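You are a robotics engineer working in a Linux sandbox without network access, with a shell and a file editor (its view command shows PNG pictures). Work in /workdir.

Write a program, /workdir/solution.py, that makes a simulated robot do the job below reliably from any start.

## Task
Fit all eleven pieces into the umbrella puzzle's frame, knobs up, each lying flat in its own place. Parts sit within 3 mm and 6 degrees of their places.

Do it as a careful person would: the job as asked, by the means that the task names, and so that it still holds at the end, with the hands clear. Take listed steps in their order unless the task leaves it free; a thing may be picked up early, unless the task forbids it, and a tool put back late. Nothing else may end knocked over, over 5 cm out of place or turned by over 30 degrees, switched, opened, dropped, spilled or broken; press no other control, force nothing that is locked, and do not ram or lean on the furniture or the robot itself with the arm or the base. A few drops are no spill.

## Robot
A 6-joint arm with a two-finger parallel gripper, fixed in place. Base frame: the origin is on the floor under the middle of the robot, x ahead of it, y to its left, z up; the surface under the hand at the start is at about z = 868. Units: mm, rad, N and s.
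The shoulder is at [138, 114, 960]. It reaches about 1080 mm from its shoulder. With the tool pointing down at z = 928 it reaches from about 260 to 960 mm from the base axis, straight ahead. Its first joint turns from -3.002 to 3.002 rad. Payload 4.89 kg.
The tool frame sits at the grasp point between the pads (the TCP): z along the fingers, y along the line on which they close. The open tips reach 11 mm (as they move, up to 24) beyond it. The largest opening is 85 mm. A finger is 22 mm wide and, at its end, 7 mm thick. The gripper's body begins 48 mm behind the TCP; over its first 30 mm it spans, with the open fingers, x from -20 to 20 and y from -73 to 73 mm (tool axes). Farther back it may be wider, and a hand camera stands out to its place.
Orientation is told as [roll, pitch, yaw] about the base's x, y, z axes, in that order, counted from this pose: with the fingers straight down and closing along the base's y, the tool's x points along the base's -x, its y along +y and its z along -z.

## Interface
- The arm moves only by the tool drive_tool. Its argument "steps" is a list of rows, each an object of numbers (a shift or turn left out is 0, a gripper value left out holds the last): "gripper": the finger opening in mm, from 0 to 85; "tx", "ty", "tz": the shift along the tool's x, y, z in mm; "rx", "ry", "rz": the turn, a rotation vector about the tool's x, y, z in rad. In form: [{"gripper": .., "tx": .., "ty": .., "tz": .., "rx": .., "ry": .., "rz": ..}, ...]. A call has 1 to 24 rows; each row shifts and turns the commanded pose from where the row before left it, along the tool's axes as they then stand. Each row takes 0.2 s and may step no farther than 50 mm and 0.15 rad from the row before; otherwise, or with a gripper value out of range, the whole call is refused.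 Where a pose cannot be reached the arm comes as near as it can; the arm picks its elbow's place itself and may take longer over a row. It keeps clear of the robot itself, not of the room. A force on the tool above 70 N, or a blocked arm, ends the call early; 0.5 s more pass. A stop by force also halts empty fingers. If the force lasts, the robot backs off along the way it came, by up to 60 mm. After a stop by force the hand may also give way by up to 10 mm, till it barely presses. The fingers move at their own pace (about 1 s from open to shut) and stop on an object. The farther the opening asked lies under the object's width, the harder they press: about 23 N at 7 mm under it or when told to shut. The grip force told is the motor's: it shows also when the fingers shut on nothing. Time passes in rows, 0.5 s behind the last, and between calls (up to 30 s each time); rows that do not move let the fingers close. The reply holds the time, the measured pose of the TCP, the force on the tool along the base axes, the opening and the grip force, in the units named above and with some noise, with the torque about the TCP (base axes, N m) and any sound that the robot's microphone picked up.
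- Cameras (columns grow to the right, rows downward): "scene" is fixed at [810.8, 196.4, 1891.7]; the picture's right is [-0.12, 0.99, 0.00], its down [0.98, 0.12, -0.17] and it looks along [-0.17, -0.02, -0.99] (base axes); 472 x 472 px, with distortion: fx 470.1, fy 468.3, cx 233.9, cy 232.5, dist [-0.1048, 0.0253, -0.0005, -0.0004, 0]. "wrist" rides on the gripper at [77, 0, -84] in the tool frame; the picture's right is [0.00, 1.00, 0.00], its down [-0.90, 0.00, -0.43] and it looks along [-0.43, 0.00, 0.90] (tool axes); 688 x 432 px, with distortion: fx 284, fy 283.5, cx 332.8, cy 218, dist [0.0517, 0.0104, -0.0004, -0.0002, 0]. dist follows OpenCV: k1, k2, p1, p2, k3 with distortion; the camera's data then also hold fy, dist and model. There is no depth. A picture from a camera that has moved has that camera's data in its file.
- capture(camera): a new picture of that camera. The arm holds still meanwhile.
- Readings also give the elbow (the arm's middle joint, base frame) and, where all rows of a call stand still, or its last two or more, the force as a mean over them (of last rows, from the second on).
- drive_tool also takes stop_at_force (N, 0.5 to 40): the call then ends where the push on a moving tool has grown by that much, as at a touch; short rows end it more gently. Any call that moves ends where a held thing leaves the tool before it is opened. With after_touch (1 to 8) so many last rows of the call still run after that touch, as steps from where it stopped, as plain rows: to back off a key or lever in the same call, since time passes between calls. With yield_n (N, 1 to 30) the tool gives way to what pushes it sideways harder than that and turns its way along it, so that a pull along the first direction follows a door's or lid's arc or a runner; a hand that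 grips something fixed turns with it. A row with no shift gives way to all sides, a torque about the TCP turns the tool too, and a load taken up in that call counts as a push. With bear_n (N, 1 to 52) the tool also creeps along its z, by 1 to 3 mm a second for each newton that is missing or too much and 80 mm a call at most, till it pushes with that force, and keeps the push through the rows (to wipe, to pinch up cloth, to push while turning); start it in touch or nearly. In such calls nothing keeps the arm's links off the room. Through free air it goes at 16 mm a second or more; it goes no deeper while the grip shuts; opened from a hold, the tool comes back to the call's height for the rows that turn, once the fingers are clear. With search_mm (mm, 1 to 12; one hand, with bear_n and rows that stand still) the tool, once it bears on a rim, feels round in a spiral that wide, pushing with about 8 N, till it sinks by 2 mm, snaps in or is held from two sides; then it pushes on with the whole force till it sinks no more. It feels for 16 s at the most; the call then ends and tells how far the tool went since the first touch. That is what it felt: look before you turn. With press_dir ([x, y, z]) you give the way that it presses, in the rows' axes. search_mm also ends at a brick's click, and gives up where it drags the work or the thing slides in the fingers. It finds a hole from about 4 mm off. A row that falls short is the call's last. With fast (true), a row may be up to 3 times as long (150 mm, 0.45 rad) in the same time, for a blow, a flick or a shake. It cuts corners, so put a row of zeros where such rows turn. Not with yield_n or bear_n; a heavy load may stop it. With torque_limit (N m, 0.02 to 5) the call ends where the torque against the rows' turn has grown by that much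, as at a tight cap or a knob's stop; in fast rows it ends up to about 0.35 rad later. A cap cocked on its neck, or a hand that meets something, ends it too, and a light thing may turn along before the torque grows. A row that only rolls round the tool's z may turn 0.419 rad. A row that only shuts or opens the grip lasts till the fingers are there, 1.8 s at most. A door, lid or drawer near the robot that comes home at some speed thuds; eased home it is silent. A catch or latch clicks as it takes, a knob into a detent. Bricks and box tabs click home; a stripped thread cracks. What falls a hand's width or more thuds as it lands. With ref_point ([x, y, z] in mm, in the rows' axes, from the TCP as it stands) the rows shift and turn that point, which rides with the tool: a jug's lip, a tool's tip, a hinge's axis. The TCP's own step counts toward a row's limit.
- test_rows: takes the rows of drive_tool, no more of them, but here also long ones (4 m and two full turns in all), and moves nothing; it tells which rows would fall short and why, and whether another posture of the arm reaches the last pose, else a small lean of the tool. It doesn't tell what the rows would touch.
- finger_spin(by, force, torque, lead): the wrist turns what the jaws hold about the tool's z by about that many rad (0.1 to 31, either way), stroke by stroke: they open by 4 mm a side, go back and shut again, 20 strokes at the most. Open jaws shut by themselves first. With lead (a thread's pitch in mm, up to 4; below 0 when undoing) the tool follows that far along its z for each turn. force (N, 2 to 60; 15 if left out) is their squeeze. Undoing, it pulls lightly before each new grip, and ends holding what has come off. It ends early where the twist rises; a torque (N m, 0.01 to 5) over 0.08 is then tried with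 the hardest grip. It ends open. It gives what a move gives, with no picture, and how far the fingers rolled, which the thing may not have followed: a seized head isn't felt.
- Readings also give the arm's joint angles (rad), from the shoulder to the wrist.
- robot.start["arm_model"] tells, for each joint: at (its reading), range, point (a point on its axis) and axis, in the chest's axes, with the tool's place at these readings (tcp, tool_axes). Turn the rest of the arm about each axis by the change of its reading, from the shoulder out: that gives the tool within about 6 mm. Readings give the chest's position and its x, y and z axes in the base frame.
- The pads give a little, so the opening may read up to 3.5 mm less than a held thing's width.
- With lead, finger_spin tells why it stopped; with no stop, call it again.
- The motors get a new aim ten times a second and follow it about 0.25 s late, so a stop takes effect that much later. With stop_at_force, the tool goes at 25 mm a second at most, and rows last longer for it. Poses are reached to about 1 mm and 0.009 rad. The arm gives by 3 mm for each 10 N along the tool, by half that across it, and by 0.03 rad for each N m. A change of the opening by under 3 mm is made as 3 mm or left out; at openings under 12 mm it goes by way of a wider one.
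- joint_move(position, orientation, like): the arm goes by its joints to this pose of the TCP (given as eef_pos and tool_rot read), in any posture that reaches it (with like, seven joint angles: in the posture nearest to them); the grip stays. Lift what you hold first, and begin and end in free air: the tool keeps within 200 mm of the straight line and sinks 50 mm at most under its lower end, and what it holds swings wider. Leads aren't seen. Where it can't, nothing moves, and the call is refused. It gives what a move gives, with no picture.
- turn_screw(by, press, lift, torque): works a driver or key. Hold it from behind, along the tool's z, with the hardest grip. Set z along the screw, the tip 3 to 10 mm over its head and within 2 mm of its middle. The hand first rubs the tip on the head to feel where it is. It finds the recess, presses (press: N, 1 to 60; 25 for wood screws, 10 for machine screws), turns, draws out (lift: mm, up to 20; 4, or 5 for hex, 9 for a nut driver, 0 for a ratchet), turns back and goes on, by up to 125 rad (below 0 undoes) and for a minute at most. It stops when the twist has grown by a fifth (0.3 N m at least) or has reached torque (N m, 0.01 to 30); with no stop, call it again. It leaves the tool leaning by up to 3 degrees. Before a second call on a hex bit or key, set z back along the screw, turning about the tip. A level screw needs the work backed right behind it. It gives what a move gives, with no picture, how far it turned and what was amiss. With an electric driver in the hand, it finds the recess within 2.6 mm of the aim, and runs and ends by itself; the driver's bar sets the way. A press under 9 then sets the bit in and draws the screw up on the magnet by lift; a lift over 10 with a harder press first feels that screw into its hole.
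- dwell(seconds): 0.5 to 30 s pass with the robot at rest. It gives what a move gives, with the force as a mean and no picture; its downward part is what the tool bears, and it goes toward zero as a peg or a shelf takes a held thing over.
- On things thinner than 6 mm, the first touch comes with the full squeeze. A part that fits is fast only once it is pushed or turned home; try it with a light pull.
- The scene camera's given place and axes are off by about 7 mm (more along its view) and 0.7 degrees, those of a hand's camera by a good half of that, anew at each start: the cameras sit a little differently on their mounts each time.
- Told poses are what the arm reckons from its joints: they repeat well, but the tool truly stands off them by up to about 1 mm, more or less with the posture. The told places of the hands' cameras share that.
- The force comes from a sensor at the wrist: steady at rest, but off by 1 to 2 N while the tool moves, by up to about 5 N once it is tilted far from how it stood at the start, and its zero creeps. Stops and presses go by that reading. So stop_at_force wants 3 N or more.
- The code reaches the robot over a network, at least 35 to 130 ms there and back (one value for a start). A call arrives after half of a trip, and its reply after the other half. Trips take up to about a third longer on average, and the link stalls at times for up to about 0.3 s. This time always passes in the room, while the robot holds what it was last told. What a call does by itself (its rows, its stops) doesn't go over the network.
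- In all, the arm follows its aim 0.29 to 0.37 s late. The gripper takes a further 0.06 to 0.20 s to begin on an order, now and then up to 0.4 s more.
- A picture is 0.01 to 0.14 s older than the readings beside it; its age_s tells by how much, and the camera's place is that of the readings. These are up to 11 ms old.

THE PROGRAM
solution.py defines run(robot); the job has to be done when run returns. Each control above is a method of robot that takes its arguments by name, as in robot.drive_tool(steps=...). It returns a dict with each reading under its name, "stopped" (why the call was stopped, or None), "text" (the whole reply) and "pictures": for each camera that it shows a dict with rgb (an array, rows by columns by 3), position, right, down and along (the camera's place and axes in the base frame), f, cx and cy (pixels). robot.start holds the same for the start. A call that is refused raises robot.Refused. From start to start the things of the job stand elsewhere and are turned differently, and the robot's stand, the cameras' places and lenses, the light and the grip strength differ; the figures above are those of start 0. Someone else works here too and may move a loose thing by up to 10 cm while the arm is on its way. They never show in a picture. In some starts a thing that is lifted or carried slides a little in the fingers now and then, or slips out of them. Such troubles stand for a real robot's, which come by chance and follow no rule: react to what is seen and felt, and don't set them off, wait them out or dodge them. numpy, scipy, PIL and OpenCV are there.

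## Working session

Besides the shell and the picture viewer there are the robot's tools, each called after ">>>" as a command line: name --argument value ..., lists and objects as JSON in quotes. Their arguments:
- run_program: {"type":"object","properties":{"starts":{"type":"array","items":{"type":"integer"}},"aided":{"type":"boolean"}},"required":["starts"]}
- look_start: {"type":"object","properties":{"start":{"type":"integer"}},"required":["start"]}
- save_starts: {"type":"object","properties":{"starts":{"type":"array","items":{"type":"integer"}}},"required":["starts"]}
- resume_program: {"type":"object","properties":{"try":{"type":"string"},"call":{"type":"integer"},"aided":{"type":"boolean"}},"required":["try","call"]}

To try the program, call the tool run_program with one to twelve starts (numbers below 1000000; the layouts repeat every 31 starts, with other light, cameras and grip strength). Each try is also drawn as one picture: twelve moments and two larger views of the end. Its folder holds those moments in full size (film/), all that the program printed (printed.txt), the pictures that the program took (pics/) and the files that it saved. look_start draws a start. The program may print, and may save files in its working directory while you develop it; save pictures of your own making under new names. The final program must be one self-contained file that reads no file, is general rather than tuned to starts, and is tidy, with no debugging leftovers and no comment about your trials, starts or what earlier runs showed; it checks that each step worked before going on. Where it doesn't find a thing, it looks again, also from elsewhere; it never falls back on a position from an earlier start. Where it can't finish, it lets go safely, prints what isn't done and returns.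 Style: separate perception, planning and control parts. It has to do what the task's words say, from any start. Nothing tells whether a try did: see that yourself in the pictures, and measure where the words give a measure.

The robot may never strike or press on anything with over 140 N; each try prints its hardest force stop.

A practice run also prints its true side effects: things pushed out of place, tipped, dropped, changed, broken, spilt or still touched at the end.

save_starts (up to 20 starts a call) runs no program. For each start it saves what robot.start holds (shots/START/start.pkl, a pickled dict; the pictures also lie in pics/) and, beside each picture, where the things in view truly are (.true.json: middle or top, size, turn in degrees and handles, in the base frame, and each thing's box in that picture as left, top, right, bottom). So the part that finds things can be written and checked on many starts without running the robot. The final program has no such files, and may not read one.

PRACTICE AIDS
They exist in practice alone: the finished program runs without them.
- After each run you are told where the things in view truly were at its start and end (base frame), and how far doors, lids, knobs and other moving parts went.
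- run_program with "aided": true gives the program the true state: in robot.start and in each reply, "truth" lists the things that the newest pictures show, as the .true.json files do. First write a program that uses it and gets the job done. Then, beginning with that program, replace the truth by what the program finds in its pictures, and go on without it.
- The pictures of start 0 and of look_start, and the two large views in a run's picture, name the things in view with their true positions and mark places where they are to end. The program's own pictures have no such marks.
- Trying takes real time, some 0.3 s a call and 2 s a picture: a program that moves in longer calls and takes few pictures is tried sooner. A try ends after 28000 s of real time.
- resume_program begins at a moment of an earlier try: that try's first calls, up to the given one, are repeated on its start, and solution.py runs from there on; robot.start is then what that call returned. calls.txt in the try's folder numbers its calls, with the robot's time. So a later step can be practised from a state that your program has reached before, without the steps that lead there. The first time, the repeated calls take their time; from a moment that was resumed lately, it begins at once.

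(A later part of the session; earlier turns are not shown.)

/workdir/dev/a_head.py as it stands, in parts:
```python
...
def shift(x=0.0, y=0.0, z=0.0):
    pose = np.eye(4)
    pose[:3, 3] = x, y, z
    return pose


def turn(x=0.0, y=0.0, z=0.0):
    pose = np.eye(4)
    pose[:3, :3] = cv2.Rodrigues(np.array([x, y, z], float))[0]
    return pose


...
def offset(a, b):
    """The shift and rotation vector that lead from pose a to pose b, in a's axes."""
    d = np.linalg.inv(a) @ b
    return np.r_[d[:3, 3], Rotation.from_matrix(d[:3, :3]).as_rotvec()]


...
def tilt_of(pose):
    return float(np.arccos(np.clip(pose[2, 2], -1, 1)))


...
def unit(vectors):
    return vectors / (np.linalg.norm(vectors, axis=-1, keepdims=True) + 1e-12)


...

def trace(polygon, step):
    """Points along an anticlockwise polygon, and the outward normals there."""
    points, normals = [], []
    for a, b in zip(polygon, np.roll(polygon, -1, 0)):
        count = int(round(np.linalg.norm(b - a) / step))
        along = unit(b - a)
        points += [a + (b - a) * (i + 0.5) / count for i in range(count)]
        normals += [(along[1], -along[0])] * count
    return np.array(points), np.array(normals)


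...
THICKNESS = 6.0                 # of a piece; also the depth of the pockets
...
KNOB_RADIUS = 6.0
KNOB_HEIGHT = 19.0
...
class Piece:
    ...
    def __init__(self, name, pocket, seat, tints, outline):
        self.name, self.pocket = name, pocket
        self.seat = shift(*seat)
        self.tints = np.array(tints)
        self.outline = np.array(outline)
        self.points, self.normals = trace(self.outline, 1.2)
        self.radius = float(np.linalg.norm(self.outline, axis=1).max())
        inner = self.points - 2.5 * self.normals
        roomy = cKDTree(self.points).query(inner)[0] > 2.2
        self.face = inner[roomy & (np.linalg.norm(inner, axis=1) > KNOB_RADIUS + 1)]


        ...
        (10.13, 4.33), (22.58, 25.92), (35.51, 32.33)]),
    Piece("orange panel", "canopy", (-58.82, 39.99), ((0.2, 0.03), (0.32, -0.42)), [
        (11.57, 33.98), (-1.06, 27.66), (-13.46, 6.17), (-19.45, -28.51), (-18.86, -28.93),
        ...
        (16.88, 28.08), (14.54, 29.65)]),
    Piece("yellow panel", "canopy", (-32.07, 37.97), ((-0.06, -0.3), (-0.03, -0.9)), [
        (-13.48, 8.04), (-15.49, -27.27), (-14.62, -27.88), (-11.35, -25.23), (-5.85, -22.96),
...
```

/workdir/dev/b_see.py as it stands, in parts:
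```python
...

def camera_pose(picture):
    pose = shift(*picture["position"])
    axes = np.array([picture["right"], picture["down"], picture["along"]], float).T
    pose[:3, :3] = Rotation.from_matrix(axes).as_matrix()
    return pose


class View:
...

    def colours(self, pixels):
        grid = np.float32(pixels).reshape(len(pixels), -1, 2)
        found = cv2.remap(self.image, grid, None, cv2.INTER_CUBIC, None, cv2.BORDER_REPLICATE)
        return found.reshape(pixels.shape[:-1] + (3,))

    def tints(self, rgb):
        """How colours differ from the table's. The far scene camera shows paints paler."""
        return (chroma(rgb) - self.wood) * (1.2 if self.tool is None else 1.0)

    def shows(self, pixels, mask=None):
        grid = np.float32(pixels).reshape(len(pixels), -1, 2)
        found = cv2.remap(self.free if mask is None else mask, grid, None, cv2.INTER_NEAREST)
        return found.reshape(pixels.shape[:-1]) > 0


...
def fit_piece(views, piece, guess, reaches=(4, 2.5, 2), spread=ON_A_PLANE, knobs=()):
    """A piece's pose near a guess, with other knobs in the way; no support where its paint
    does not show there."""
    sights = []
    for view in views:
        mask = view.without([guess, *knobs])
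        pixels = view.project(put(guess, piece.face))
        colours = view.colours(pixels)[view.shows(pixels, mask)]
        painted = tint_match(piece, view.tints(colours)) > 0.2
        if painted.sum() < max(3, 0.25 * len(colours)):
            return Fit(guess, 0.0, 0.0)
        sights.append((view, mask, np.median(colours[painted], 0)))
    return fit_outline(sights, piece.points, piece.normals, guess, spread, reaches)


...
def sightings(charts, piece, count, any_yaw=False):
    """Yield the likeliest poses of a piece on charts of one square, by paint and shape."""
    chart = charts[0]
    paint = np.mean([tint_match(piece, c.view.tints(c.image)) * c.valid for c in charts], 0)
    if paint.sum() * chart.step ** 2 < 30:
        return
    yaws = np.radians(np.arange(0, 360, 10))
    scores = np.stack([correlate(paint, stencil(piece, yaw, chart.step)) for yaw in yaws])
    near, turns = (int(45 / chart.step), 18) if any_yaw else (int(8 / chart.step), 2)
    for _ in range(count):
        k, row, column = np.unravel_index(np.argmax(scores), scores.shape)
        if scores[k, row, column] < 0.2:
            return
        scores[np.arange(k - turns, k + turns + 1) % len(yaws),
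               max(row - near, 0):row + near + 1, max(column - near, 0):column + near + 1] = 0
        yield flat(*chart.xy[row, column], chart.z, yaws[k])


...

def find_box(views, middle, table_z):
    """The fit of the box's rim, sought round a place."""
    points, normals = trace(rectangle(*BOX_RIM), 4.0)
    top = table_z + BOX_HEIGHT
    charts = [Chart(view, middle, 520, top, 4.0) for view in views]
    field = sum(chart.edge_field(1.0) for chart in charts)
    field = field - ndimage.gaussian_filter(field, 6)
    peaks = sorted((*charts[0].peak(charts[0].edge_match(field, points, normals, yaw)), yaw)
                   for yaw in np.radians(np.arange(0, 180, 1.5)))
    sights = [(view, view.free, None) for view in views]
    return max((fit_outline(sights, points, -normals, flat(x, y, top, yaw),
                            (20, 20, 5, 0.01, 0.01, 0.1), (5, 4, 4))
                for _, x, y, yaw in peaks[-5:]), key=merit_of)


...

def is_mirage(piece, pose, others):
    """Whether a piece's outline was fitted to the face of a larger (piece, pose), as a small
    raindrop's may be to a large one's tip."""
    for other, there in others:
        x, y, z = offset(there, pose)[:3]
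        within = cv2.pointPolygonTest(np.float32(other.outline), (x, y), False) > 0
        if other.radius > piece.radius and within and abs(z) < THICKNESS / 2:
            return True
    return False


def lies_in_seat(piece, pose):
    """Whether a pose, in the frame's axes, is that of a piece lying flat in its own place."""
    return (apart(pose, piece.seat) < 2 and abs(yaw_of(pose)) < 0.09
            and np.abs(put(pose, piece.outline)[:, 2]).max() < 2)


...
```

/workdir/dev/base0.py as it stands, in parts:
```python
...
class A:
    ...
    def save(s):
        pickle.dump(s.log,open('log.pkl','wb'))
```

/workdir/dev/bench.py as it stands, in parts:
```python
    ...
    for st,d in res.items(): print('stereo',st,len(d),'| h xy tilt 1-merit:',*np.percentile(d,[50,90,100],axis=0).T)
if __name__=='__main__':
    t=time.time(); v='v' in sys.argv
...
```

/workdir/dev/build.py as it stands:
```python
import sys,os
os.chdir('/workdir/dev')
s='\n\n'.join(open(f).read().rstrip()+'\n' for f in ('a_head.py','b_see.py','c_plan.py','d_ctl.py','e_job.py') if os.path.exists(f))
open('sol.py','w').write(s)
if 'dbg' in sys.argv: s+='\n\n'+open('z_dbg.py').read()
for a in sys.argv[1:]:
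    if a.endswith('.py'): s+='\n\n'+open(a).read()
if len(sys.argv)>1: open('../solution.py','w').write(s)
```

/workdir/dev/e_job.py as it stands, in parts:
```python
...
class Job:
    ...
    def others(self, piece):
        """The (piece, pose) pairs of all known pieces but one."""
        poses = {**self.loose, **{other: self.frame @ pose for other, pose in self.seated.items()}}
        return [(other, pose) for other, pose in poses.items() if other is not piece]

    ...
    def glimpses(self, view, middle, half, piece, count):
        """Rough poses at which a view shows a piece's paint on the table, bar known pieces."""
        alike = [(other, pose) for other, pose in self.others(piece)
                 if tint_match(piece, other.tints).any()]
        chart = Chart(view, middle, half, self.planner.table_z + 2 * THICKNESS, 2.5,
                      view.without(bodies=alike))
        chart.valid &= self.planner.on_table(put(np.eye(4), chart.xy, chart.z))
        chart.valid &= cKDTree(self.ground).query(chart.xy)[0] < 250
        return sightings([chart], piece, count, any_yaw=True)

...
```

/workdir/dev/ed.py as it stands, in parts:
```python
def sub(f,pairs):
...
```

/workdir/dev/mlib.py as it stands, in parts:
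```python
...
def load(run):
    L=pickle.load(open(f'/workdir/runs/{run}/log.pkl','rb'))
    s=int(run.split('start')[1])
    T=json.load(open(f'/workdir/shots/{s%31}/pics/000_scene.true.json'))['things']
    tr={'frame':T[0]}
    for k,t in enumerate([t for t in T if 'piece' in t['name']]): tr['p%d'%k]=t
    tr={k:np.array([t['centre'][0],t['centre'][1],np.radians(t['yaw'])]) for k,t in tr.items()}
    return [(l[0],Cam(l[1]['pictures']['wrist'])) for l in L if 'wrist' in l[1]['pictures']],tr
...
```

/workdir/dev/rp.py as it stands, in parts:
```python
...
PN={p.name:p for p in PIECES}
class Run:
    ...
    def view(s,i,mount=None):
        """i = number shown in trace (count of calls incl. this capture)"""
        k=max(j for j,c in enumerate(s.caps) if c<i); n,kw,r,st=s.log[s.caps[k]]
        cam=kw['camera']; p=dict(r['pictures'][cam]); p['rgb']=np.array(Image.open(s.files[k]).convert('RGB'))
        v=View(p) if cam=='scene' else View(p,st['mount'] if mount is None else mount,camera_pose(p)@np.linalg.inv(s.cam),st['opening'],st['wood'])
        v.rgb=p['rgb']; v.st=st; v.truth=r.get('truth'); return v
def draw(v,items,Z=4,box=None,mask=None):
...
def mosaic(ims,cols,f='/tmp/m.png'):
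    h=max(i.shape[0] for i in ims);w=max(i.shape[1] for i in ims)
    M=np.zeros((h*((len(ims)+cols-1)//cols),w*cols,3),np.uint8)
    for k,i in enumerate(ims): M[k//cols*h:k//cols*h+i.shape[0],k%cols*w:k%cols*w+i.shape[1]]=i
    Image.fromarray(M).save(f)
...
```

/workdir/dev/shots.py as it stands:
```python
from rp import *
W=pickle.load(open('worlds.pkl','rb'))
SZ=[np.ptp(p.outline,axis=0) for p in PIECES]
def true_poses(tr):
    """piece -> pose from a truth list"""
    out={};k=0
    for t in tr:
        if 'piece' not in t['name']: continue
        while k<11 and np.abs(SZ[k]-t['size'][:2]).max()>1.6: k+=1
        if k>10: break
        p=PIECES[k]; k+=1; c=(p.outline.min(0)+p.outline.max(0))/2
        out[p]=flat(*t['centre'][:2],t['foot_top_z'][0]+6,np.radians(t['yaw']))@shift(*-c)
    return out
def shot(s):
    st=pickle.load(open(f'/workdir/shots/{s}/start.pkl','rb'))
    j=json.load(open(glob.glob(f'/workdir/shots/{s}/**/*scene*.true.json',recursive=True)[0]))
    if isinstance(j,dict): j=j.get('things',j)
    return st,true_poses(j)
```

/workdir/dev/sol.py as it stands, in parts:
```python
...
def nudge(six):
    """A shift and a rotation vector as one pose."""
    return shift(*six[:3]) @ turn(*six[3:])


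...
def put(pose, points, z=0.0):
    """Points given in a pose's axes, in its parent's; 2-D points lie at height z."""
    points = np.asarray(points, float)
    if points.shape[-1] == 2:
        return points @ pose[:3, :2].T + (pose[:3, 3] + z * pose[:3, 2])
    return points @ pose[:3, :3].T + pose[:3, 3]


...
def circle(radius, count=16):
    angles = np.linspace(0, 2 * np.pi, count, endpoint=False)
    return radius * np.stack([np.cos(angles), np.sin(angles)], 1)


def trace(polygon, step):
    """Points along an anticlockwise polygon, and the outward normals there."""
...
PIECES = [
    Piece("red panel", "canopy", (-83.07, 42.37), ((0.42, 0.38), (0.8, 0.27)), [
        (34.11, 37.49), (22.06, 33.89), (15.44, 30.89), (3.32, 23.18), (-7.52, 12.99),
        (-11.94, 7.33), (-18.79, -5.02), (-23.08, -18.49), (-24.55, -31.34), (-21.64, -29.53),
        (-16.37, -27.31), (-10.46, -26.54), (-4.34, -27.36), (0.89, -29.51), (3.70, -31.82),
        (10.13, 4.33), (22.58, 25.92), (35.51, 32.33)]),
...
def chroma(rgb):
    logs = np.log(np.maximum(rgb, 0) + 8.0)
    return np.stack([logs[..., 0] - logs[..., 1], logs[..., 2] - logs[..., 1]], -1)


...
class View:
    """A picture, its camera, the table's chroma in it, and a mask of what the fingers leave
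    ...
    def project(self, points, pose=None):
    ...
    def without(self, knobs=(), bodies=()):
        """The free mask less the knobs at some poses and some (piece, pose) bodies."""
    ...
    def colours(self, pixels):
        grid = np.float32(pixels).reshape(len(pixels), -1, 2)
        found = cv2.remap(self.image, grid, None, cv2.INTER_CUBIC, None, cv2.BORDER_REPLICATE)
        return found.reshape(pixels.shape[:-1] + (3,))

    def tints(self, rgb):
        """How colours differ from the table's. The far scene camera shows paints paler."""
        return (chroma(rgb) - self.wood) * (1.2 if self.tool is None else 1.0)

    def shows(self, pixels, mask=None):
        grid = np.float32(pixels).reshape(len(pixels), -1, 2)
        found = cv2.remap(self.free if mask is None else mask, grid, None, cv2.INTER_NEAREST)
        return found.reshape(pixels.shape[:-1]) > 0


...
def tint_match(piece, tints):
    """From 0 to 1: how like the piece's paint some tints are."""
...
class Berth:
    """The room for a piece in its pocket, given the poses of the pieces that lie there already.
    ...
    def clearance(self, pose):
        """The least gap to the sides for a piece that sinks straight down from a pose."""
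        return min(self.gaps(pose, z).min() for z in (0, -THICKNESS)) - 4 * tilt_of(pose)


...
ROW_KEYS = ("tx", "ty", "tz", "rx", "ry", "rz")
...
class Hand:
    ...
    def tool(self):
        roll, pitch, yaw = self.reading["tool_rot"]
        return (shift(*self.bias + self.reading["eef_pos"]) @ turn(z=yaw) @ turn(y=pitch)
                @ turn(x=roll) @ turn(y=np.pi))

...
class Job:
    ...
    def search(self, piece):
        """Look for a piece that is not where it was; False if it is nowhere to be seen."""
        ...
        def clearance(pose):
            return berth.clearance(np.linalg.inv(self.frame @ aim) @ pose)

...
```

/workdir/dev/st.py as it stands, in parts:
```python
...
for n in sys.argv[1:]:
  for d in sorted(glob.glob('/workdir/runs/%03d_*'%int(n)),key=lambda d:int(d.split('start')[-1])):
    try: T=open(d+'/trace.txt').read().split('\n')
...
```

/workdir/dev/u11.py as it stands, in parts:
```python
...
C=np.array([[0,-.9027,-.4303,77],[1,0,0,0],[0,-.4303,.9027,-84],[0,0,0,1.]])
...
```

View /tmp/m.png

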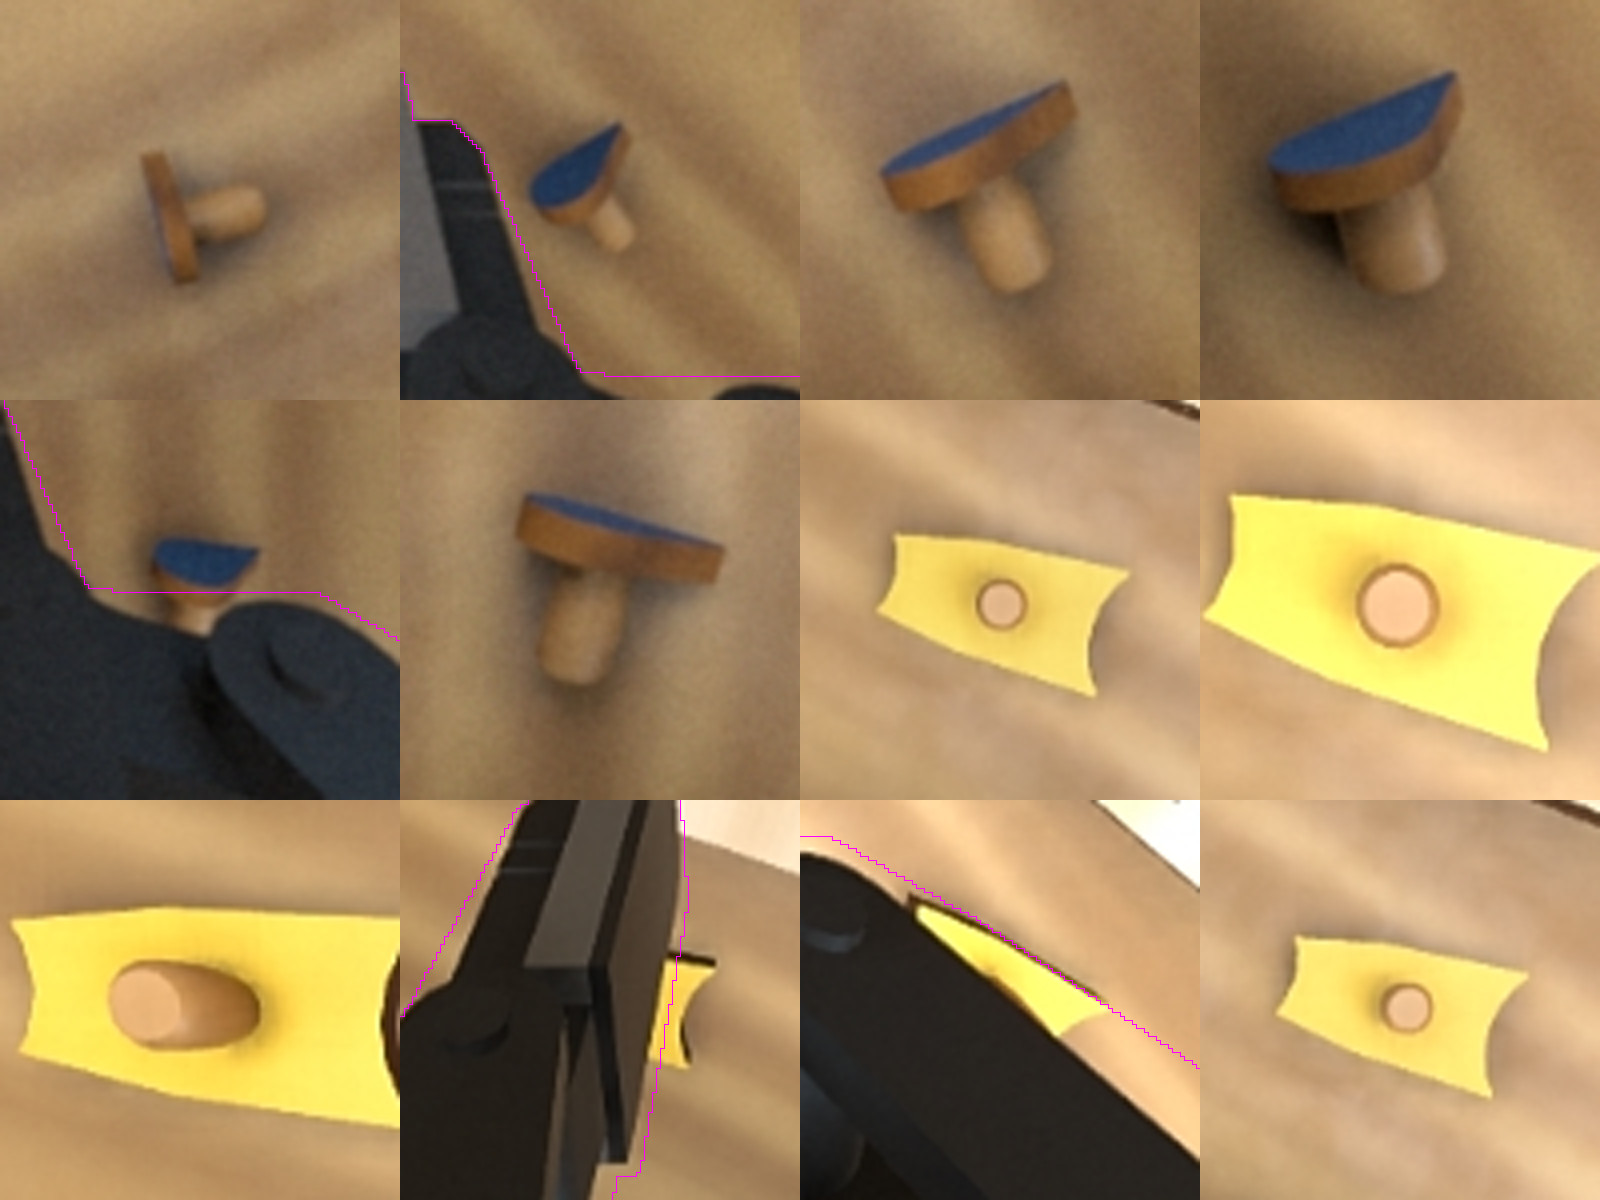

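```bash
cd /workdir/dev && nproc && cat > col_make.py <<'E'
from shots import *
import sys,os
from multiprocessing import Pool
def one(d):
    n,s=int(d.split('/')[-1][:3]),int(d.split('start')[-1])
    if os.path.exists(d+'/col.pkl'): return
    R=Run(n,s); out=[]
    for i in R.wrist:
        v=R.view(i)
        if v.wood is None or not v.truth: continue
        if any(t.get('tilt',0)>3 for t in v.truth if 'piece' in t['name']): continue
        tp=true_poses(v.truth); mask=v.without(list(tp.values()))
        mask=cv2.erode(mask,np.ones((3,3)))
        held=v.st['held']
        for p,P in tp.items():
            m=mask
            if held and held!=p.name: m=mask&v.without(bodies=[(PN[held],v.tool@v.st['hold'])])
            px=v.project(put(P,p.face)); ok=v.shows(px,m)
            dist=np.linalg.norm(P[:3,3]-v.pose[:3,3])
            if ok.mean()<.3 or dist>400: continue
            out.append((s,i,p.name,dist,np.median(v.colours(px)[ok],0),v.wood))
    pickle.dump(out,open(d+'/col.pkl','wb'))
if __name__=='__main__':
    cv2.setNumThreads(1)
    Pool(4).map(one,[d for n in sys.argv[1:] for d in glob.glob('/workdir/runs/%03d_*'%int(n))])
E
time python3 col_make.py 13 14; cat > col.py <<'E'
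from shots import *
D=[r for f in glob.glob('/workdir/runs/*/col.pkl') for r in pickle.load(open(f,'rb'))]
im=np.full((1000,1000,3),255,np.uint8); xy=lambda t:(int(500+t[0]*400),int(520-t[1]*400))
cv2.line(im,xy((-1.2,0)),xy((1.2,0)),(0,0,0)); cv2.line(im,xy((0,-1.2)),xy((0,1.2)),(0,0,0))
class V: tool=1; tints=View.tints
for p in PIECES:
    d=[r for r in D if r[2]==p.name]; C=np.array([r[4] for r in d]); V.wood=np.array([r[5] for r in d]); T=chroma(C)-V.wood
    m=paint_match(V(),p,C) if 'paint_match' in globals() else tint_match(p,T)
    print('%-16s'%p.name,len(d),'<.2: %d <.6: %d'%((m<.2).sum(),(m<.6).sum()),'clipped',(C.max(1)>248).sum(),[(d[k][0],d[k][1],int(d[k][3]),*C[k].astype(int).tolist()) for k in np.argsort(m)[:3]])
    for t,c in zip(T,C): cv2.circle(im,xy(t),3 if c.max()>248 else 1,(c*220/c.max()*(.6 if 'cloud' in p.name else 1)).astype(int).tolist(),1)
    cv2.line(im,xy(p.tints[0]),xy(p.tints[1]),(0,0,0),2)
print({r[0]:r[5].round(2).tolist() for r in D}.values().__repr__().replace('0000000','')[:0])
Image.fromarray(im).save('/tmp/m.png')
E
python3 col.py
```

```text
2
red panel        758 <.2: 0 <.6: 0 clipped 13 [(1, 32, 267, 141, 55, 41), (1, 30, 353, 171, 66, 51), (6, 271, 390, 151, 66, 52)]
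orange panel     845 <.2: 9 <.6: 18 clipped 59 [(10, 151, 189, 254, 163, 80), (10, 280, 188, 254, 168, 92), (10, 275, 162, 254, 167, 90)]
yellow panel     850 <.2: 25 <.6: 43 clipped 121 [(0, 79, 305, 254, 246, 100), (10, 48, 216, 254, 237, 103), (10, 64, 198, 254, 231, 101)]
green panel      801 <.2: 0 <.6: 0 clipped 0 [(6, 271, 382, 103, 133, 67), (11, 269, 195, 97, 147, 79), (11, 271, 192, 99, 156, 75)]
purple panel     852 <.2: 0 <.6: 0 clipped 0 [(1, 41, 258, 135, 92, 127), (11, 200, 178, 120, 77, 149), (11, 202, 179, 120, 77, 150)]
handle           678 <.2: 3 <.6: 4 clipped 74 [(10, 273, 182, 254, 193, 210), (10, 275, 157, 254, 183, 200), (10, 280, 181, 254, 189, 206)]
white cloud      750 <.2: 0 <.6: 0 clipped 150 [(1, 126, 296, 187, 182, 155), (11, 246, 166, 217, 218, 213), (11, 248, 196, 222, 223, 218)]
grey cloud       536 <.2: 0 <.6: 0 clipped 0 [(3, 23, 359, 181, 191, 203), (3, 25, 300, 172, 181, 193), (3, 73, 212, 199, 213, 227)]
large raindrop   460 <.2: 0 <.6: 0 clipped 0 [(3, 25, 298, 81, 115, 165), (3, 27, 290, 97, 139, 202), (3, 96, 298, 71, 117, 181)]
medium raindrop  436 <.2: 0 <.6: 0 clipped 0 [(3, 21, 285, 65, 93, 144), (3, 23, 376, 49, 88, 149), (3, 33, 209, 59, 100, 162)]
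small raindrop   333 <.2: 0 <.6: 0 clipped 0 [(13, 39, 244, 56, 94, 128), (12, 302, 258, 57, 90, 138), (12, 304, 208, 79, 106, 151)]

real	0m18.573s
user	0m35.241s
sys	0m1.201s
```

View /tmp/m.png

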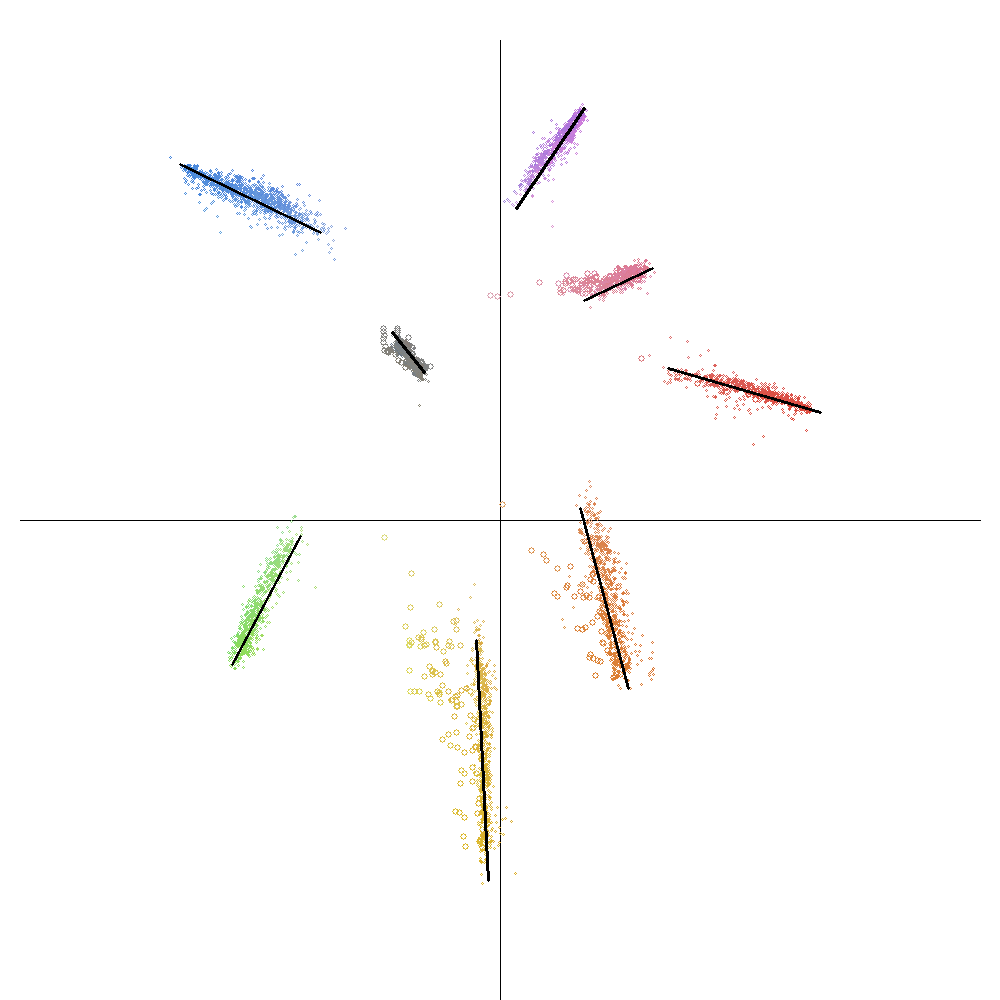

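```bash
cd /workdir/dev && cat > /tmp/e.py <<'E'
from ed import sub
sub('b_see.py',[
(('    def tints(self, rgb):','    def shows(self'),'''    def paint(self, piece, rgb):
        """From 0 to 1: how like a piece's paint some colours are. An overexposed channel may
        be brighter than it reads, and the far scene camera shows paints paler."""
        gains = ((1, 1, 1), (1.15, 1, 1), (1.3, 1, 1), (1.6, 1.25, 1))
        vividness = 1.2 if self.tool is None else 1.0
        tints = [chroma(np.where(rgb > 248, rgb * gain, rgb)) - self.wood for gain in gains]
        return tint_match(piece, vividness * np.array(tints)).max(0)

'''),
('tint_match(piece, view.tints(colours)) > 0.2','view.paint(piece, colours) > 0.2'),
('tint_match(piece, c.view.tints(c.image)) * c.valid','c.view.paint(piece, c.image) * c.valid'),
])
sub('a_head.py',[('((0.2, 0.03), (0.32, -0.42))','((0.21, 0.05), (0.32, -0.42))'),('((-0.06, -0.3), (-0.03, -0.9))','((-0.05, -0.27), (-0.03, -0.9))')])
E
cat ed.py; PYTHONPATH=. python3 /tmp/e.py && python3 build.py && grep -n -A12 "def paint" b_see.py && sed -i 's/class V: tool=1; tints=View.tints/class V: tool=1\npaint_match=View.paint/' col.py && python3 col.py
cat > w8.py <<'E'
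from shots import *
def steps(n,s):
    R=Run(n,s); out=[]
    T=[camera_pose(R.log[i-1][2]['pictures']['wrist'])@np.linalg.inv(R.cam) for i in R.wrist]
    for a,b,A,B in zip(R.wrist,R.wrist[1:],T,T[1:]):
        if b-a==2 and np.linalg.norm(A[:3,3]-B[:3,3])<5 and 'rx' in R.log[a][1]['steps'][0]:
            row=np.array([R.log[a][1]['steps'][0][k] for k in ROW_KEYS]); out.append((a,A,B,row))
    r=np.array([Rotation.from_matrix(B[:3,:3]@A[:3,:3].T).as_rotvec()*57.3 for a,A,B,row in out])
    ang=np.arange(0,90,.5); c=[np.cos(4*np.pi*(r@turn(z=np.radians(a))[:3,:3])[:,:2]).mean() for a in ang]
    return out,np.radians(ang[np.argmax(c)]),max(c)
if __name__=='__main__':
  for s in (0,5):
    out,ang,c=steps(14,s); print(s,np.degrees(ang),c); L=turn(z=ang)[:3,:3]
    for a,A,B,row in out[:44]:
        r=Rotation.from_matrix(B[:3,:3]@A[:3,:3].T).as_rotvec()*57.3@L; t=(B[:3,3]-A[:3,3])@L
        print(a,'cmd',(A[:3,:3]@row[:3]@L).round(1),(A[:3,:3]@row[3:]@L*114.6).round(1),'got',t.round(1),(r*2).round(1))
E
python3 w8.py | head -48
```

```text
def sub(f,pairs):
    s=open(f).read()
    for a,b in pairs:
        if isinstance(a,tuple):
            i=s.index(a[0]); j=s.index(a[1],i) if a[1] else len(s); s=s[:i]+b+s[j:]
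        else:
            assert a in s,(f,a); s=s.replace(a,b)
    open(f,'w').write(s)
105:    def paint(self, piece, rgb):
106-        """From 0 to 1: how like a piece's paint some colours are. An overexposed channel may
107-        be brighter than it reads, and the far scene camera shows paints paler."""
108-        gains = ((1, 1, 1), (1.15, 1, 1), (1.3, 1, 1), (1.6, 1.25, 1))
109-        vividness = 1.2 if self.tool is None else 1.0
110-        tints = [chroma(np.where(rgb > 248, rgb * gain, rgb)) - self.wood for gain in gains]
111-        return tint_match(piece, vividness * np.array(tints)).max(0)
112-
113-    def shows(self, pixels, mask=None):
114-        grid = np.float32(pixels).reshape(len(pixels), -1, 2)
115-        found = cv2.remap(self.free if mask is None else mask, grid, None, cv2.INTER_NEAREST)
116-        return found.reshape(pixels.shape[:-1]) > 0
117-
red panel        758 <.2: 0 <.6: 0 clipped 13 [(1, 32, 267, 141, 55, 41), (1, 30, 353, 171, 66, 51), (6, 271, 390, 151, 66, 52)]
orange panel     845 <.2: 2 <.6: 4 clipped 59 [(1, 43, 229, 176, 117, 55), (1, 45, 228, 165, 109, 50), (10, 133, 225, 245, 150, 77)]
yellow panel     850 <.2: 2 <.6: 4 clipped 121 [(10, 21, 357, 254, 237, 124), (5, 268, 178, 215, 183, 97), (12, 84, 274, 171, 145, 74)]
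green panel      801 <.2: 0 <.6: 0 clipped 0 [(6, 271, 382, 103, 133, 67), (11, 269, 195, 97, 147, 79), (11, 271, 192, 99, 156, 75)]
purple panel     852 <.2: 0 <.6: 0 clipped 0 [(1, 41, 258, 135, 92, 127), (11, 200, 178, 120, 77, 149), (11, 202, 179, 120, 77, 150)]
handle           678 <.2: 0 <.6: 0 clipped 74 [(3, 27, 351, 204, 119, 148), (3, 29, 277, 207, 121, 153), (3, 31, 318, 240, 146, 182)]
white cloud      750 <.2: 0 <.6: 0 clipped 150 [(1, 126, 296, 187, 182, 155), (11, 246, 166, 217, 218, 213), (11, 248, 196, 222, 223, 218)]
grey cloud       536 <.2: 0 <.6: 0 clipped 0 [(3, 23, 359, 181, 191, 203), (3, 25, 300, 172, 181, 193), (3, 73, 212, 199, 213, 227)]
large raindrop   460 <.2: 0 <.6: 0 clipped 0 [(3, 25, 298, 81, 115, 165), (3, 27, 290, 97, 139, 202), (3, 96, 298, 71, 117, 181)]
medium raindrop  436 <.2: 0 <.6: 0 clipped 0 [(3, 21, 285, 65, 93, 144), (3, 23, 376, 49, 88, 149), (3, 33, 209, 59, 100, 162)]
small raindrop   333 <.2: 0 <.6: 0 clipped 0 [(13, 39, 244, 56, 94, 128), (12, 302, 258, 57, 90, 138), (12, 304, 208, 79, 106, 151)]

0 7.0 0.7662402392370227
42 cmd [0. 0. 0.] [ 0.8 -0.6 -0. ] got [-0.2 -0.3  0.2] [ 1.  0. -0.]
64 cmd [-1.   0.2 -0. ] [ 1.  -0.2 -0. ] got [-0.9 -0.3 -0.1] [ 1.   0.  -0.1]
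66 cmd [0.2 1.  1. ] [-2.1 -0.6  0. ] got [-0.1  1.3  1. ] [-2. -1.  0.]
68 cmd [ 0.8 -1.2 -1. ] [ 2.5  2.6 -0. ] got [ 1.2 -1.3 -0.8] [2.  3.1 0. ]
70 cmd [-0.8  1.1  1. ] [-2.3 -1.6  0. ] got [-1.1  1.3  1. ] [-2. -2. -0.]
72 cmd [ 0.8 -1.2 -1. ] [ 2.3  1.6 -0. ] got [ 1.  -1.  -0.9] [ 2.2  1.8 -0.7]
92 cmd [-0.9  0.3 -0. ] [-0.3 -0.9  0. ] got [-1.3  0.1 -0.2] [-0. -1. -0.]
94 cmd [0. 0. 0.] [ 0.9 -0.3  0. ] got [ 0.1 -0.2 -0.1] [ 1. -0.  0.]
96 cmd [ 1.3  0.6 -0.1] [-1.2  2.6 -0. ] got [0.9 1.1 0.1] [-1.  2.  0.]
98 cmd [-0.3 -0.9 -0. ] [ 0.9 -0.3 -0. ] got [ 0.1 -1.2 -0.1] [ 1.   0.  -0.1]
120 cmd [-0.2  1.  -0. ] [-0.7 -1.2  0. ] got [-0.6  1.5 -0.6] [-1.  -1.4  0.1]
122 cmd [ 0.2 -1.   0. ] [ 1.9  0.5 -0. ] got [ 0.1 -1.1 -0. ] [ 2.1 -0.  -0.1]
142 cmd [ 1.   0.2 -0. ] [-1.  -0.2  0. ] got [ 1.  -0.   0.1] [ 0.  0. -0.]
163 cmd [0. 0. 0.] [ 0.6 -1.3  1. ] got [ 0.  -0.1  0.3] [ 1. -1.  1.]
165 cmd [ 1.3  0.6 -1. ] [-1.2  2.6 -0. ] got [ 1.3  0.3 -1.4] [-1.   2.1  0. ]
170 cmd [-0.9  0.3 -1. ] [-0.  0. -0.] got [-0.7  0.2 -1.1] [ 0. -0.  0.]
175 cmd [-0.3 -0.9  0. ] [ 0.2 -2.2  0. ] got [-0.2 -1.1  0.1] [-0. -2.  0.]
195 cmd [ 0.8  0.6 -0. ] [-1.4  0.1  0. ] got [1.  0.1 0.2] [-2.2 -0.   0. ]
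197 cmd [-0. -0. -1.] [ 2.9  1.2 -0. ] got [ 0.1  0.4 -1.1] [ 3.2  1.1 -0. ]
199 cmd [ 0. -0.  1.] [-2.2 -0.5  0. ] got [0.  0.2 0.9] [-2.  0.  0.]
201 cmd [-0.8 -0.6 -1. ] [ 1.2 -2.9  0. ] got [-1.2 -1.1 -1.2] [ 1.1 -3.2  0. ]
203 cmd [0.7 0.6 1. ] [ 0.1  1.4 -0. ] got [1.  0.9 1.1] [-0.   1.6 -0. ]
205 cmd [-0.8 -0.6 -1. ] [-0.1 -1.4  0. ] got [-0.  -0.7 -0.9] [ 0. -1.  0.]
207 cmd [-0.  0.  1.] [ 1.5  1.3 -0. ] got [-0.7 -0.5  1. ] [ 1.6  1.2 -0.1]
209 cmd [0.8 0.6 0. ] [-1.4  0.1  0. ] got [ 1.2  1.2 -0.1] [-1. -0.  0.]
211 cmd [0. 0. 0.] [-2.   0.9  0. ] got [-0.2  0.1  0.1] [-2.7  0.6  0. ]
232 cmd [ 0.8  0.6 -0. ] [ 0.8  0.6 -0. ] got [ 1.1  0.7 -0.1] [1.1 1.  0. ]
254 cmd [ 0.3  0.9 -0. ] [-0.6  1.3 -1. ] got [ 0.6  1.  -0.4] [ 0.   1.  -1.2]
256 cmd [-0.3 -0.9 -0.1] [ 1.9 -0.7  1. ] got [-0.2 -1.1  0.2] [ 1. -1.  1.]
258 cmd [ 0.3  0.9 -0. ] [-1.5  1.6 -0. ] got [ 0.   1.  -0.2] [-1.  2. -0.]
260 cmd [-0.3 -0.9 -0.1] [ 1.5 -1.6  0. ] got [-0.1 -1.3 -0.1] [ 1. -2.  0.]
262 cmd [ 0.3  0.9 -0. ] [-1.5  1.6 -1. ] got [0.1 1.5 0.2] [-1.  2. -1.]
264 cmd [-0.3 -0.9 -0.1] [ 1.5 -1.6  1. ] got [-0.3 -1.1 -0.2] [ 1. -2.  1.]
266 cmd [ 0.3  0.9 -0. ] [-1.5  1.6 -1. ] got [0.3 1.3 0.2] [-1.  2. -1.]
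268 cmd [-0.3 -0.9 -0.1] [ 1.5 -1.6  1. ] got [-0.3 -1.3 -0.2] [ 1. -2.  1.]
270 cmd [ 0.3  0.9 -0. ] [-1.5  1.6 -0. ] got [0.3 1.1 0. ] [-1.  2.  0.]
291 cmd [ 0.5  0.8 -0. ] [-1.7  1.  -2. ] got [0.  0.9 0.2] [-2.1  1.1 -2. ]
293 cmd [0. 0. 0.] [ 0.3 -1.4  1. ] got [-0.2  0.3  0.2] [-0. -1.  1.]
298 cmd [-0.5 -0.8 -0.1] [ 2.2 -0.2 -0. ] got [-0.5 -1.1  0.4] [ 2.8 -1.   0. ]
318 cmd [0.3 1.  0.9] [0. 0. 1.] got [-0.2  1.   1. ] [ 0. -0.  1.]
320 cmd [0. 0. 0.] [-0.3 -1.   0. ] got [-0. -0.  0.] [-0.  0. -0.]
322 cmd [0. 0. 0.] [-0.3 -1.   0. ] got [0.7 0.2 0.2] [-0.6 -1.4  0.1]
324 cmd [-0.3 -1.  -0.9] [ 2.5  1.4 -0. ] got [-0.7 -1.2 -0.6] [ 2.8  1.6 -0.1]
326 cmd [0.3 1.  0. ] [-1.5 -1.7 -1. ] got [ 0.7  1.2 -0. ] [-2. -2. -1.]
5 31.5 0.8491775078129129
45 cmd [0. 0. 0.] [0. 0. 1.] got [-0.1  0.   0.1] [-0.  0.  1.]
66 cmd [0. 0. 0.] [-0.4  1.4  1. ] got [-0.  -0.   0.1] [-0.   2.2  1.2]
```

```bash
cd /workdir/dev && cat > w9.py <<'E'
from shots import *
import re,sys
num=lambda l:np.array(re.search(r'\[(.*?)\]',l).group(1).split(),float)
rows=[]
for n in sys.argv[1:]:
  for d in sorted(glob.glob('/workdir/runs/%03d_*'%int(n))):
    for l in open(d+'/trace.txt'):
        w=l.split()
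        if w[1]=='PICK': p=[q for q in PIECES if q.name in l][0]; mode='i'
        if w[1]=='SETDOWN': mode='d'
        if w[1]=='track': t=num(l); fresh=True
        if w[1]=='trim' and w[2]=='True': fresh=False
        if w[1]=='FEEL' and mode=='i':
            f=num(l); B=Berth(p,{}); c=lambda v:B.clearance(p.seat@nudge(v*[1,1,0,1/57.3,1/57.3,1/57.3]))
            rows.append((c(t) if fresh else np.nan,c(f),f[2]>3))
            if f[2]>3: print(d[-11:],w[0],p.name,fresh,t,'%.2f'%c(t),f,'%.2f'%c(f))
r=np.array(rows)
for k in (0,1):
  for a,b in ((-2,-.4),(-.4,-.2),(-.2,0),(0,.1),(.1,.2),(.2,.3),(.3,1)):
    m=(r[:,k]>=a)&(r[:,k]<b); print(k,a,b,m.sum(),r[m,2].sum())
print('unmeasured',np.isnan(r[:,0]).sum(),r[np.isnan(r[:,0]),2].sum())
E
python3 w9.py 13 14
```

```text
/014_start0 168 handle True [ 0.21  0.2   8.34 -0.48 -0.18  0.06] 0.32 [ 0.26  0.87  6.23 -0.39 -0.01  0.1 ] -0.27
/014_start0 173 handle True [ 0.22 -0.05  8.52 -0.47 -0.15  0.04] 0.35 [-0.71 -0.09  6.   -0.39  0.    0.09] -0.15
/014_start0 296 medium raindrop True [-0.06 -0.34  9.18  0.23 -0.83  0.01] 0.25 [-0.13  0.76  5.52  0.25 -0.77  0.04] -0.23
014_start10 253 medium raindrop True [-0.12 -0.2   9.38  0.62 -0.15  0.07] 0.36 [-0.57  0.63  5.71  0.62 -0.06  0.09] -0.22
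014_start14 112 yellow panel True [ 0.25 -0.19  9.04  0.03  0.65 -0.1 ] 0.34 [-0.92 -0.23  5.81  0.03  0.67 -0.13] -0.43
/014_start3 290 small raindrop False [0.62 0.29 9.39 0.61 0.32 0.14] -0.03 [-0.93 -0.21  6.3  -0.57  0.03  0.16] -0.35
0 -2 -0.4 0 0.0
0 -0.4 -0.2 0 0.0
0 -0.2 0 0 0.0
0 0 0.1 4 0.0
0 0.1 0.2 15 0.0
0 0.2 0.3 48 1.0
0 0.3 1 95 4.0
1 -2 -0.4 7 1.0
1 -0.4 -0.2 13 4.0
1 -0.2 0 28 1.0
1 0 0.1 22 0.0
1 0.1 0.2 25 0.0
1 0.2 0.3 29 0.0
1 0.3 1 46 0.0
unmeasured 8 1.0
```

```bash
cd /workdir/dev && cat > mv.py <<'E'
import pickle,glob,sys,numpy as np
for n in sys.argv[1:]:
  for d in sorted(glob.glob('/workdir/runs/%03d_*'%int(n))):
    st,log=pickle.load(open(d+'/log.pkl','rb')); last={}; near={}
    for i,(nm,k,r,_) in enumerate([('s',{},st,None)]+log):
        for t in r.get('truth') or []:
            key=(t['name'],tuple(t['size']))
            if 'piece' in t['name'] and t['size'][0]>35 and 'canopy' in t['name']: continue
            c=np.r_[t['centre'],t.get('yaw',0)]
            if key in last and np.abs(c-last[key][1])[:2].max()>1.5 and c[2]==last[key][1][2] and c[2] in(880,875,988): print(d[-11:],key[0],last[key][0],'->',i,last[key][1],c)
            last[key]=(i,c)
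E
python3 mv.py 13 14
```

```text
Traceback (most recent call last):
  File "/workdir/dev/mv.py", line 7, in <module>
    key=(t['name'],tuple(t['size']))
                         ~^^^^^^^^
KeyError: 'size'
```

```bash
cd /workdir/dev && sed -i "s/tuple(t\['size'\]))/tuple(t.get('size',())))/; s/c=np.r_\[t\['centre'\]/c=np.r_[t.get('centre',[0,0,0])/" mv.py && python3 mv.py 13 14
```

```text
(no output)
```

```bash
cd /workdir/dev && cat > /tmp/e.py <<'E'
from ed import sub
sub('a_head.py',[
('''def trace(polygon, step):''','''def within(polygon, points):
    return np.array([cv2.pointPolygonTest(np.float32(polygon), (float(x), float(y)), False) > 0
                     for x, y in points])


def trace(polygon, step):'''),
('''        self.face = inner[roomy & (np.linalg.norm(inner, axis=1) > KNOB_RADIUS + 1)]
''','''        self.border = inner[roomy & (np.linalg.norm(inner, axis=1) > KNOB_RADIUS + 1)]
        grid = self.radius * np.mgrid[-1:1:20j, -1:1:20j].reshape(2, -1).T
        self.dots = grid[within(self.outline, grid)]
'''),
])
sub('b_see.py',[
('piece.face','piece.border'),
('''    def colours(self, pixels):
        grid = np.float32(pixels).reshape(len(pixels), -1, 2)
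        found = cv2.remap(self.image, grid, None, cv2.INTER_CUBIC, None, cv2.BORDER_REPLICATE)
        return found.reshape(pixels.shape[:-1] + (3,))
''','''    def colours(self, pixels):
        return sample(self.image, pixels, cv2.INTER_CUBIC)
'''),
('''        grid = np.float32(pixels).reshape(len(pixels), -1, 2)
        found = cv2.remap(self.free if mask is None else mask, grid, None, cv2.INTER_NEAREST)
        return found.reshape(pixels.shape[:-1]) > 0
''','''        return sample(self.free if mask is None else mask, pixels, cv2.INTER_NEAREST) > 0
'''),
('''def camera_pose(picture):''','''def sample(image, pixels, method=cv2.INTER_LINEAR):
    grid = np.float32(pixels).reshape(len(pixels), -1, 2)
    found = cv2.remap(image, grid, None, method, None, cv2.BORDER_REPLICATE)
    return found.reshape(pixels.shape[:-1] + image.shape[2:])


def camera_pose(picture):'''),
('''def find_box(''','''def face_cover(view, paint, piece, rotations, places):
    """For many poses, how much of the face that is turned to the camera shows paint and how
    much is bare, given an image that is 1 on paint, -1 off it and 0 where nothing is seen."""
    eyes = np.einsum("ni,nij->nj", view.pose[:3, 3] - places, rotations)
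    from_below = eyes[:, 2:] < 0
    origins = places - THICKNESS * from_below * rotations[:, :, 2]
    dots = np.einsum("nij,pj->npi", rotations[:, :, :2], piece.dots) + origins[:, None]
    shadows = -KNOB_HEIGHT * eyes[:, :2] / np.maximum(eyes[:, 2:], 1)
    along = np.clip(shadows @ piece.dots.T / np.sum(shadows ** 2, 1, keepdims=True), 0, 1)
    off_knob = np.linalg.norm(piece.dots - along[..., None] * shadows[:, None], axis=2)
    sizes = np.abs(eyes[:, 2:]) / np.linalg.norm(eyes, axis=1, keepdims=True) ** 3
    values = sample(paint, view.project(dots)) * sizes * (from_below | (off_knob > KNOB_RADIUS))
    return np.array([np.maximum(values, 0).sum(1), np.maximum(-values, 0).sum(1)])


def locate_fallen(views, piece, near, table_z, others):
    """From views all round, the pose of a piece that may lie any way up near a place, or None.
    Both its faces are painted; a swarm of poses closes in on the one that covers most paint."""
    paints = [np.float32((2 * view.paint(piece, view.image) - 1)
                         * view.without([pose for _, pose in others], lookalikes(piece, others)))
              for view in views]
    grid = np.moveaxis(np.mgrid[-105:106:3, -105:106:3, 3:45:3], 0, -1) + (*near[:2], table_z)
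    votes = sum(np.sqrt(sample(ndimage.gaussian_filter(np.maximum(paint, 0), piece.radius / 3),
                               view.project(grid))) for view, paint in zip(views, paints))
    random = np.random.default_rng(0)
    middles = random.choice(grid.reshape(-1, 3)[np.argsort(votes, axis=None)[-40:]], 6000)
    turns = Rotation.from_quat(random.normal(size=(len(middles), 4)))
    centre = np.r_[piece.dots.mean(0), -THICKNESS / 2]
    for scatter, kept in zip(np.geomspace(2.5, 0.3, 12), np.geomspace(200, 10, 12).astype(int)):
        rotations, places = turns.as_matrix(), middles - turns.apply(centre)
        painted, bare = sum(face_cover(view, paint, piece, rotations, places)
                            for view, paint in zip(views, paints))
        knob_free = places[:, 2] + KNOB_HEIGHT * rotations[:, 2, 2] > table_z - 2
        ranks = np.argsort(np.where(knob_free, bare - painted, np.inf))
        parents = np.resize(ranks[:kept], 1500)
        steps = random.normal(0, scatter, (len(parents), 6))
        steps[:kept] = 0
        middles = middles[parents] + steps[:, :3]
        turns = Rotation.from_rotvec(steps[:, 3:] / 15) * turns[parents]
    best = ranks[0]
    pose = shift(*places[best])
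    pose[:3, :3] = rotations[best]
    return pose, painted[best] / (painted[best] + bare[best] + 1e-12)


def find_box('''),
(('def is_mirage(','def lies_in_seat('),'''def lookalikes(piece, others):
    """Those of some (piece, pose) pairs that have a piece's paint."""
    return [(other, pose) for other, pose in others if tint_match(piece, other.tints).any()]


def is_mirage(piece, pose, others):
    """Whether a piece's outline was fitted to the face of a larger piece, as a small raindrop's
    may be to a large one's tip."""
    for other, there in others:
        x, y, z = offset(there, pose)[:3]
        if other.radius > piece.radius and abs(z) < 3 and within(other.outline, [(x, y)])[0]:
            return True
    return False


'''),
])
sub('e_job.py',[
('''        alike = [(other, pose) for other, pose in self.others(piece)
                 if tint_match(piece, other.tints).any()]
''',''),
('view.without(bodies=alike))','view.without(bodies=lookalikes(piece, self.others(piece))))'),
])
E
PYTHONPATH=. python3 /tmp/e.py && python3 build.py && sed -i 's/p\.face/p.border/' col_make.py && cat > w10.py <<'E'
from shots import *
import time
R=Run(14,14); p=PN['small raindrop']; c=np.array([699,-107,877.])
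vs=[]
for i in R.wrist:
    if 316<i<352:
        v=R.view(i); d=c-v.pose[:3,3]
        if v.shows(v.project(c[None]))[0]: print(i,unit(d),np.linalg.norm(d).round()); vs.append(v)
oth=[(PN[n],v.st['frame']@P) for n,P in v.st['seated'].items()]
t=time.time(); P,sc=locate_fallen(vs[:6],p,c+(30,20,0),868,oth); print(P,sc,np.degrees(tilt_of(P)),time.time()-t)
mosaic([draw(v,[(np.vstack([put(P,p.points,-6),put(P,circle(6),19)]),(0,255,0)),(put(P,p.points),(255,255,0))],4) for v in vs[:8]],4)
E
python3 w10.py
```

```text
319 [-0.13 -0.02 -0.99] 278.0
322 [ 0.08  0.47 -0.88] 326.0
324 [ 0.02  0.1  -0.99] 173.0
326 [-0.34  0.37 -0.86] 196.0
330 [ 0.01  0.06 -1.  ] 173.0
332 [-0.47  0.04 -0.88] 192.0
336 [-0.53 -0.39 -0.76] 386.0
340 [ 0.05 -0.49 -0.87] 317.0
342 [ 0.07  0.33 -0.94] 293.0
348 [-0.67 -0.38 -0.63] 432.0
[[   0.06   -0.97    0.24  699.12]
 [  -0.06    0.23    0.97 -113.42]
 [  -1.     -0.07   -0.05  876.  ]
 [   0.      0.      0.      1.  ]] 0.7706636068900631 92.8129461867157 3.6510348320007324
```

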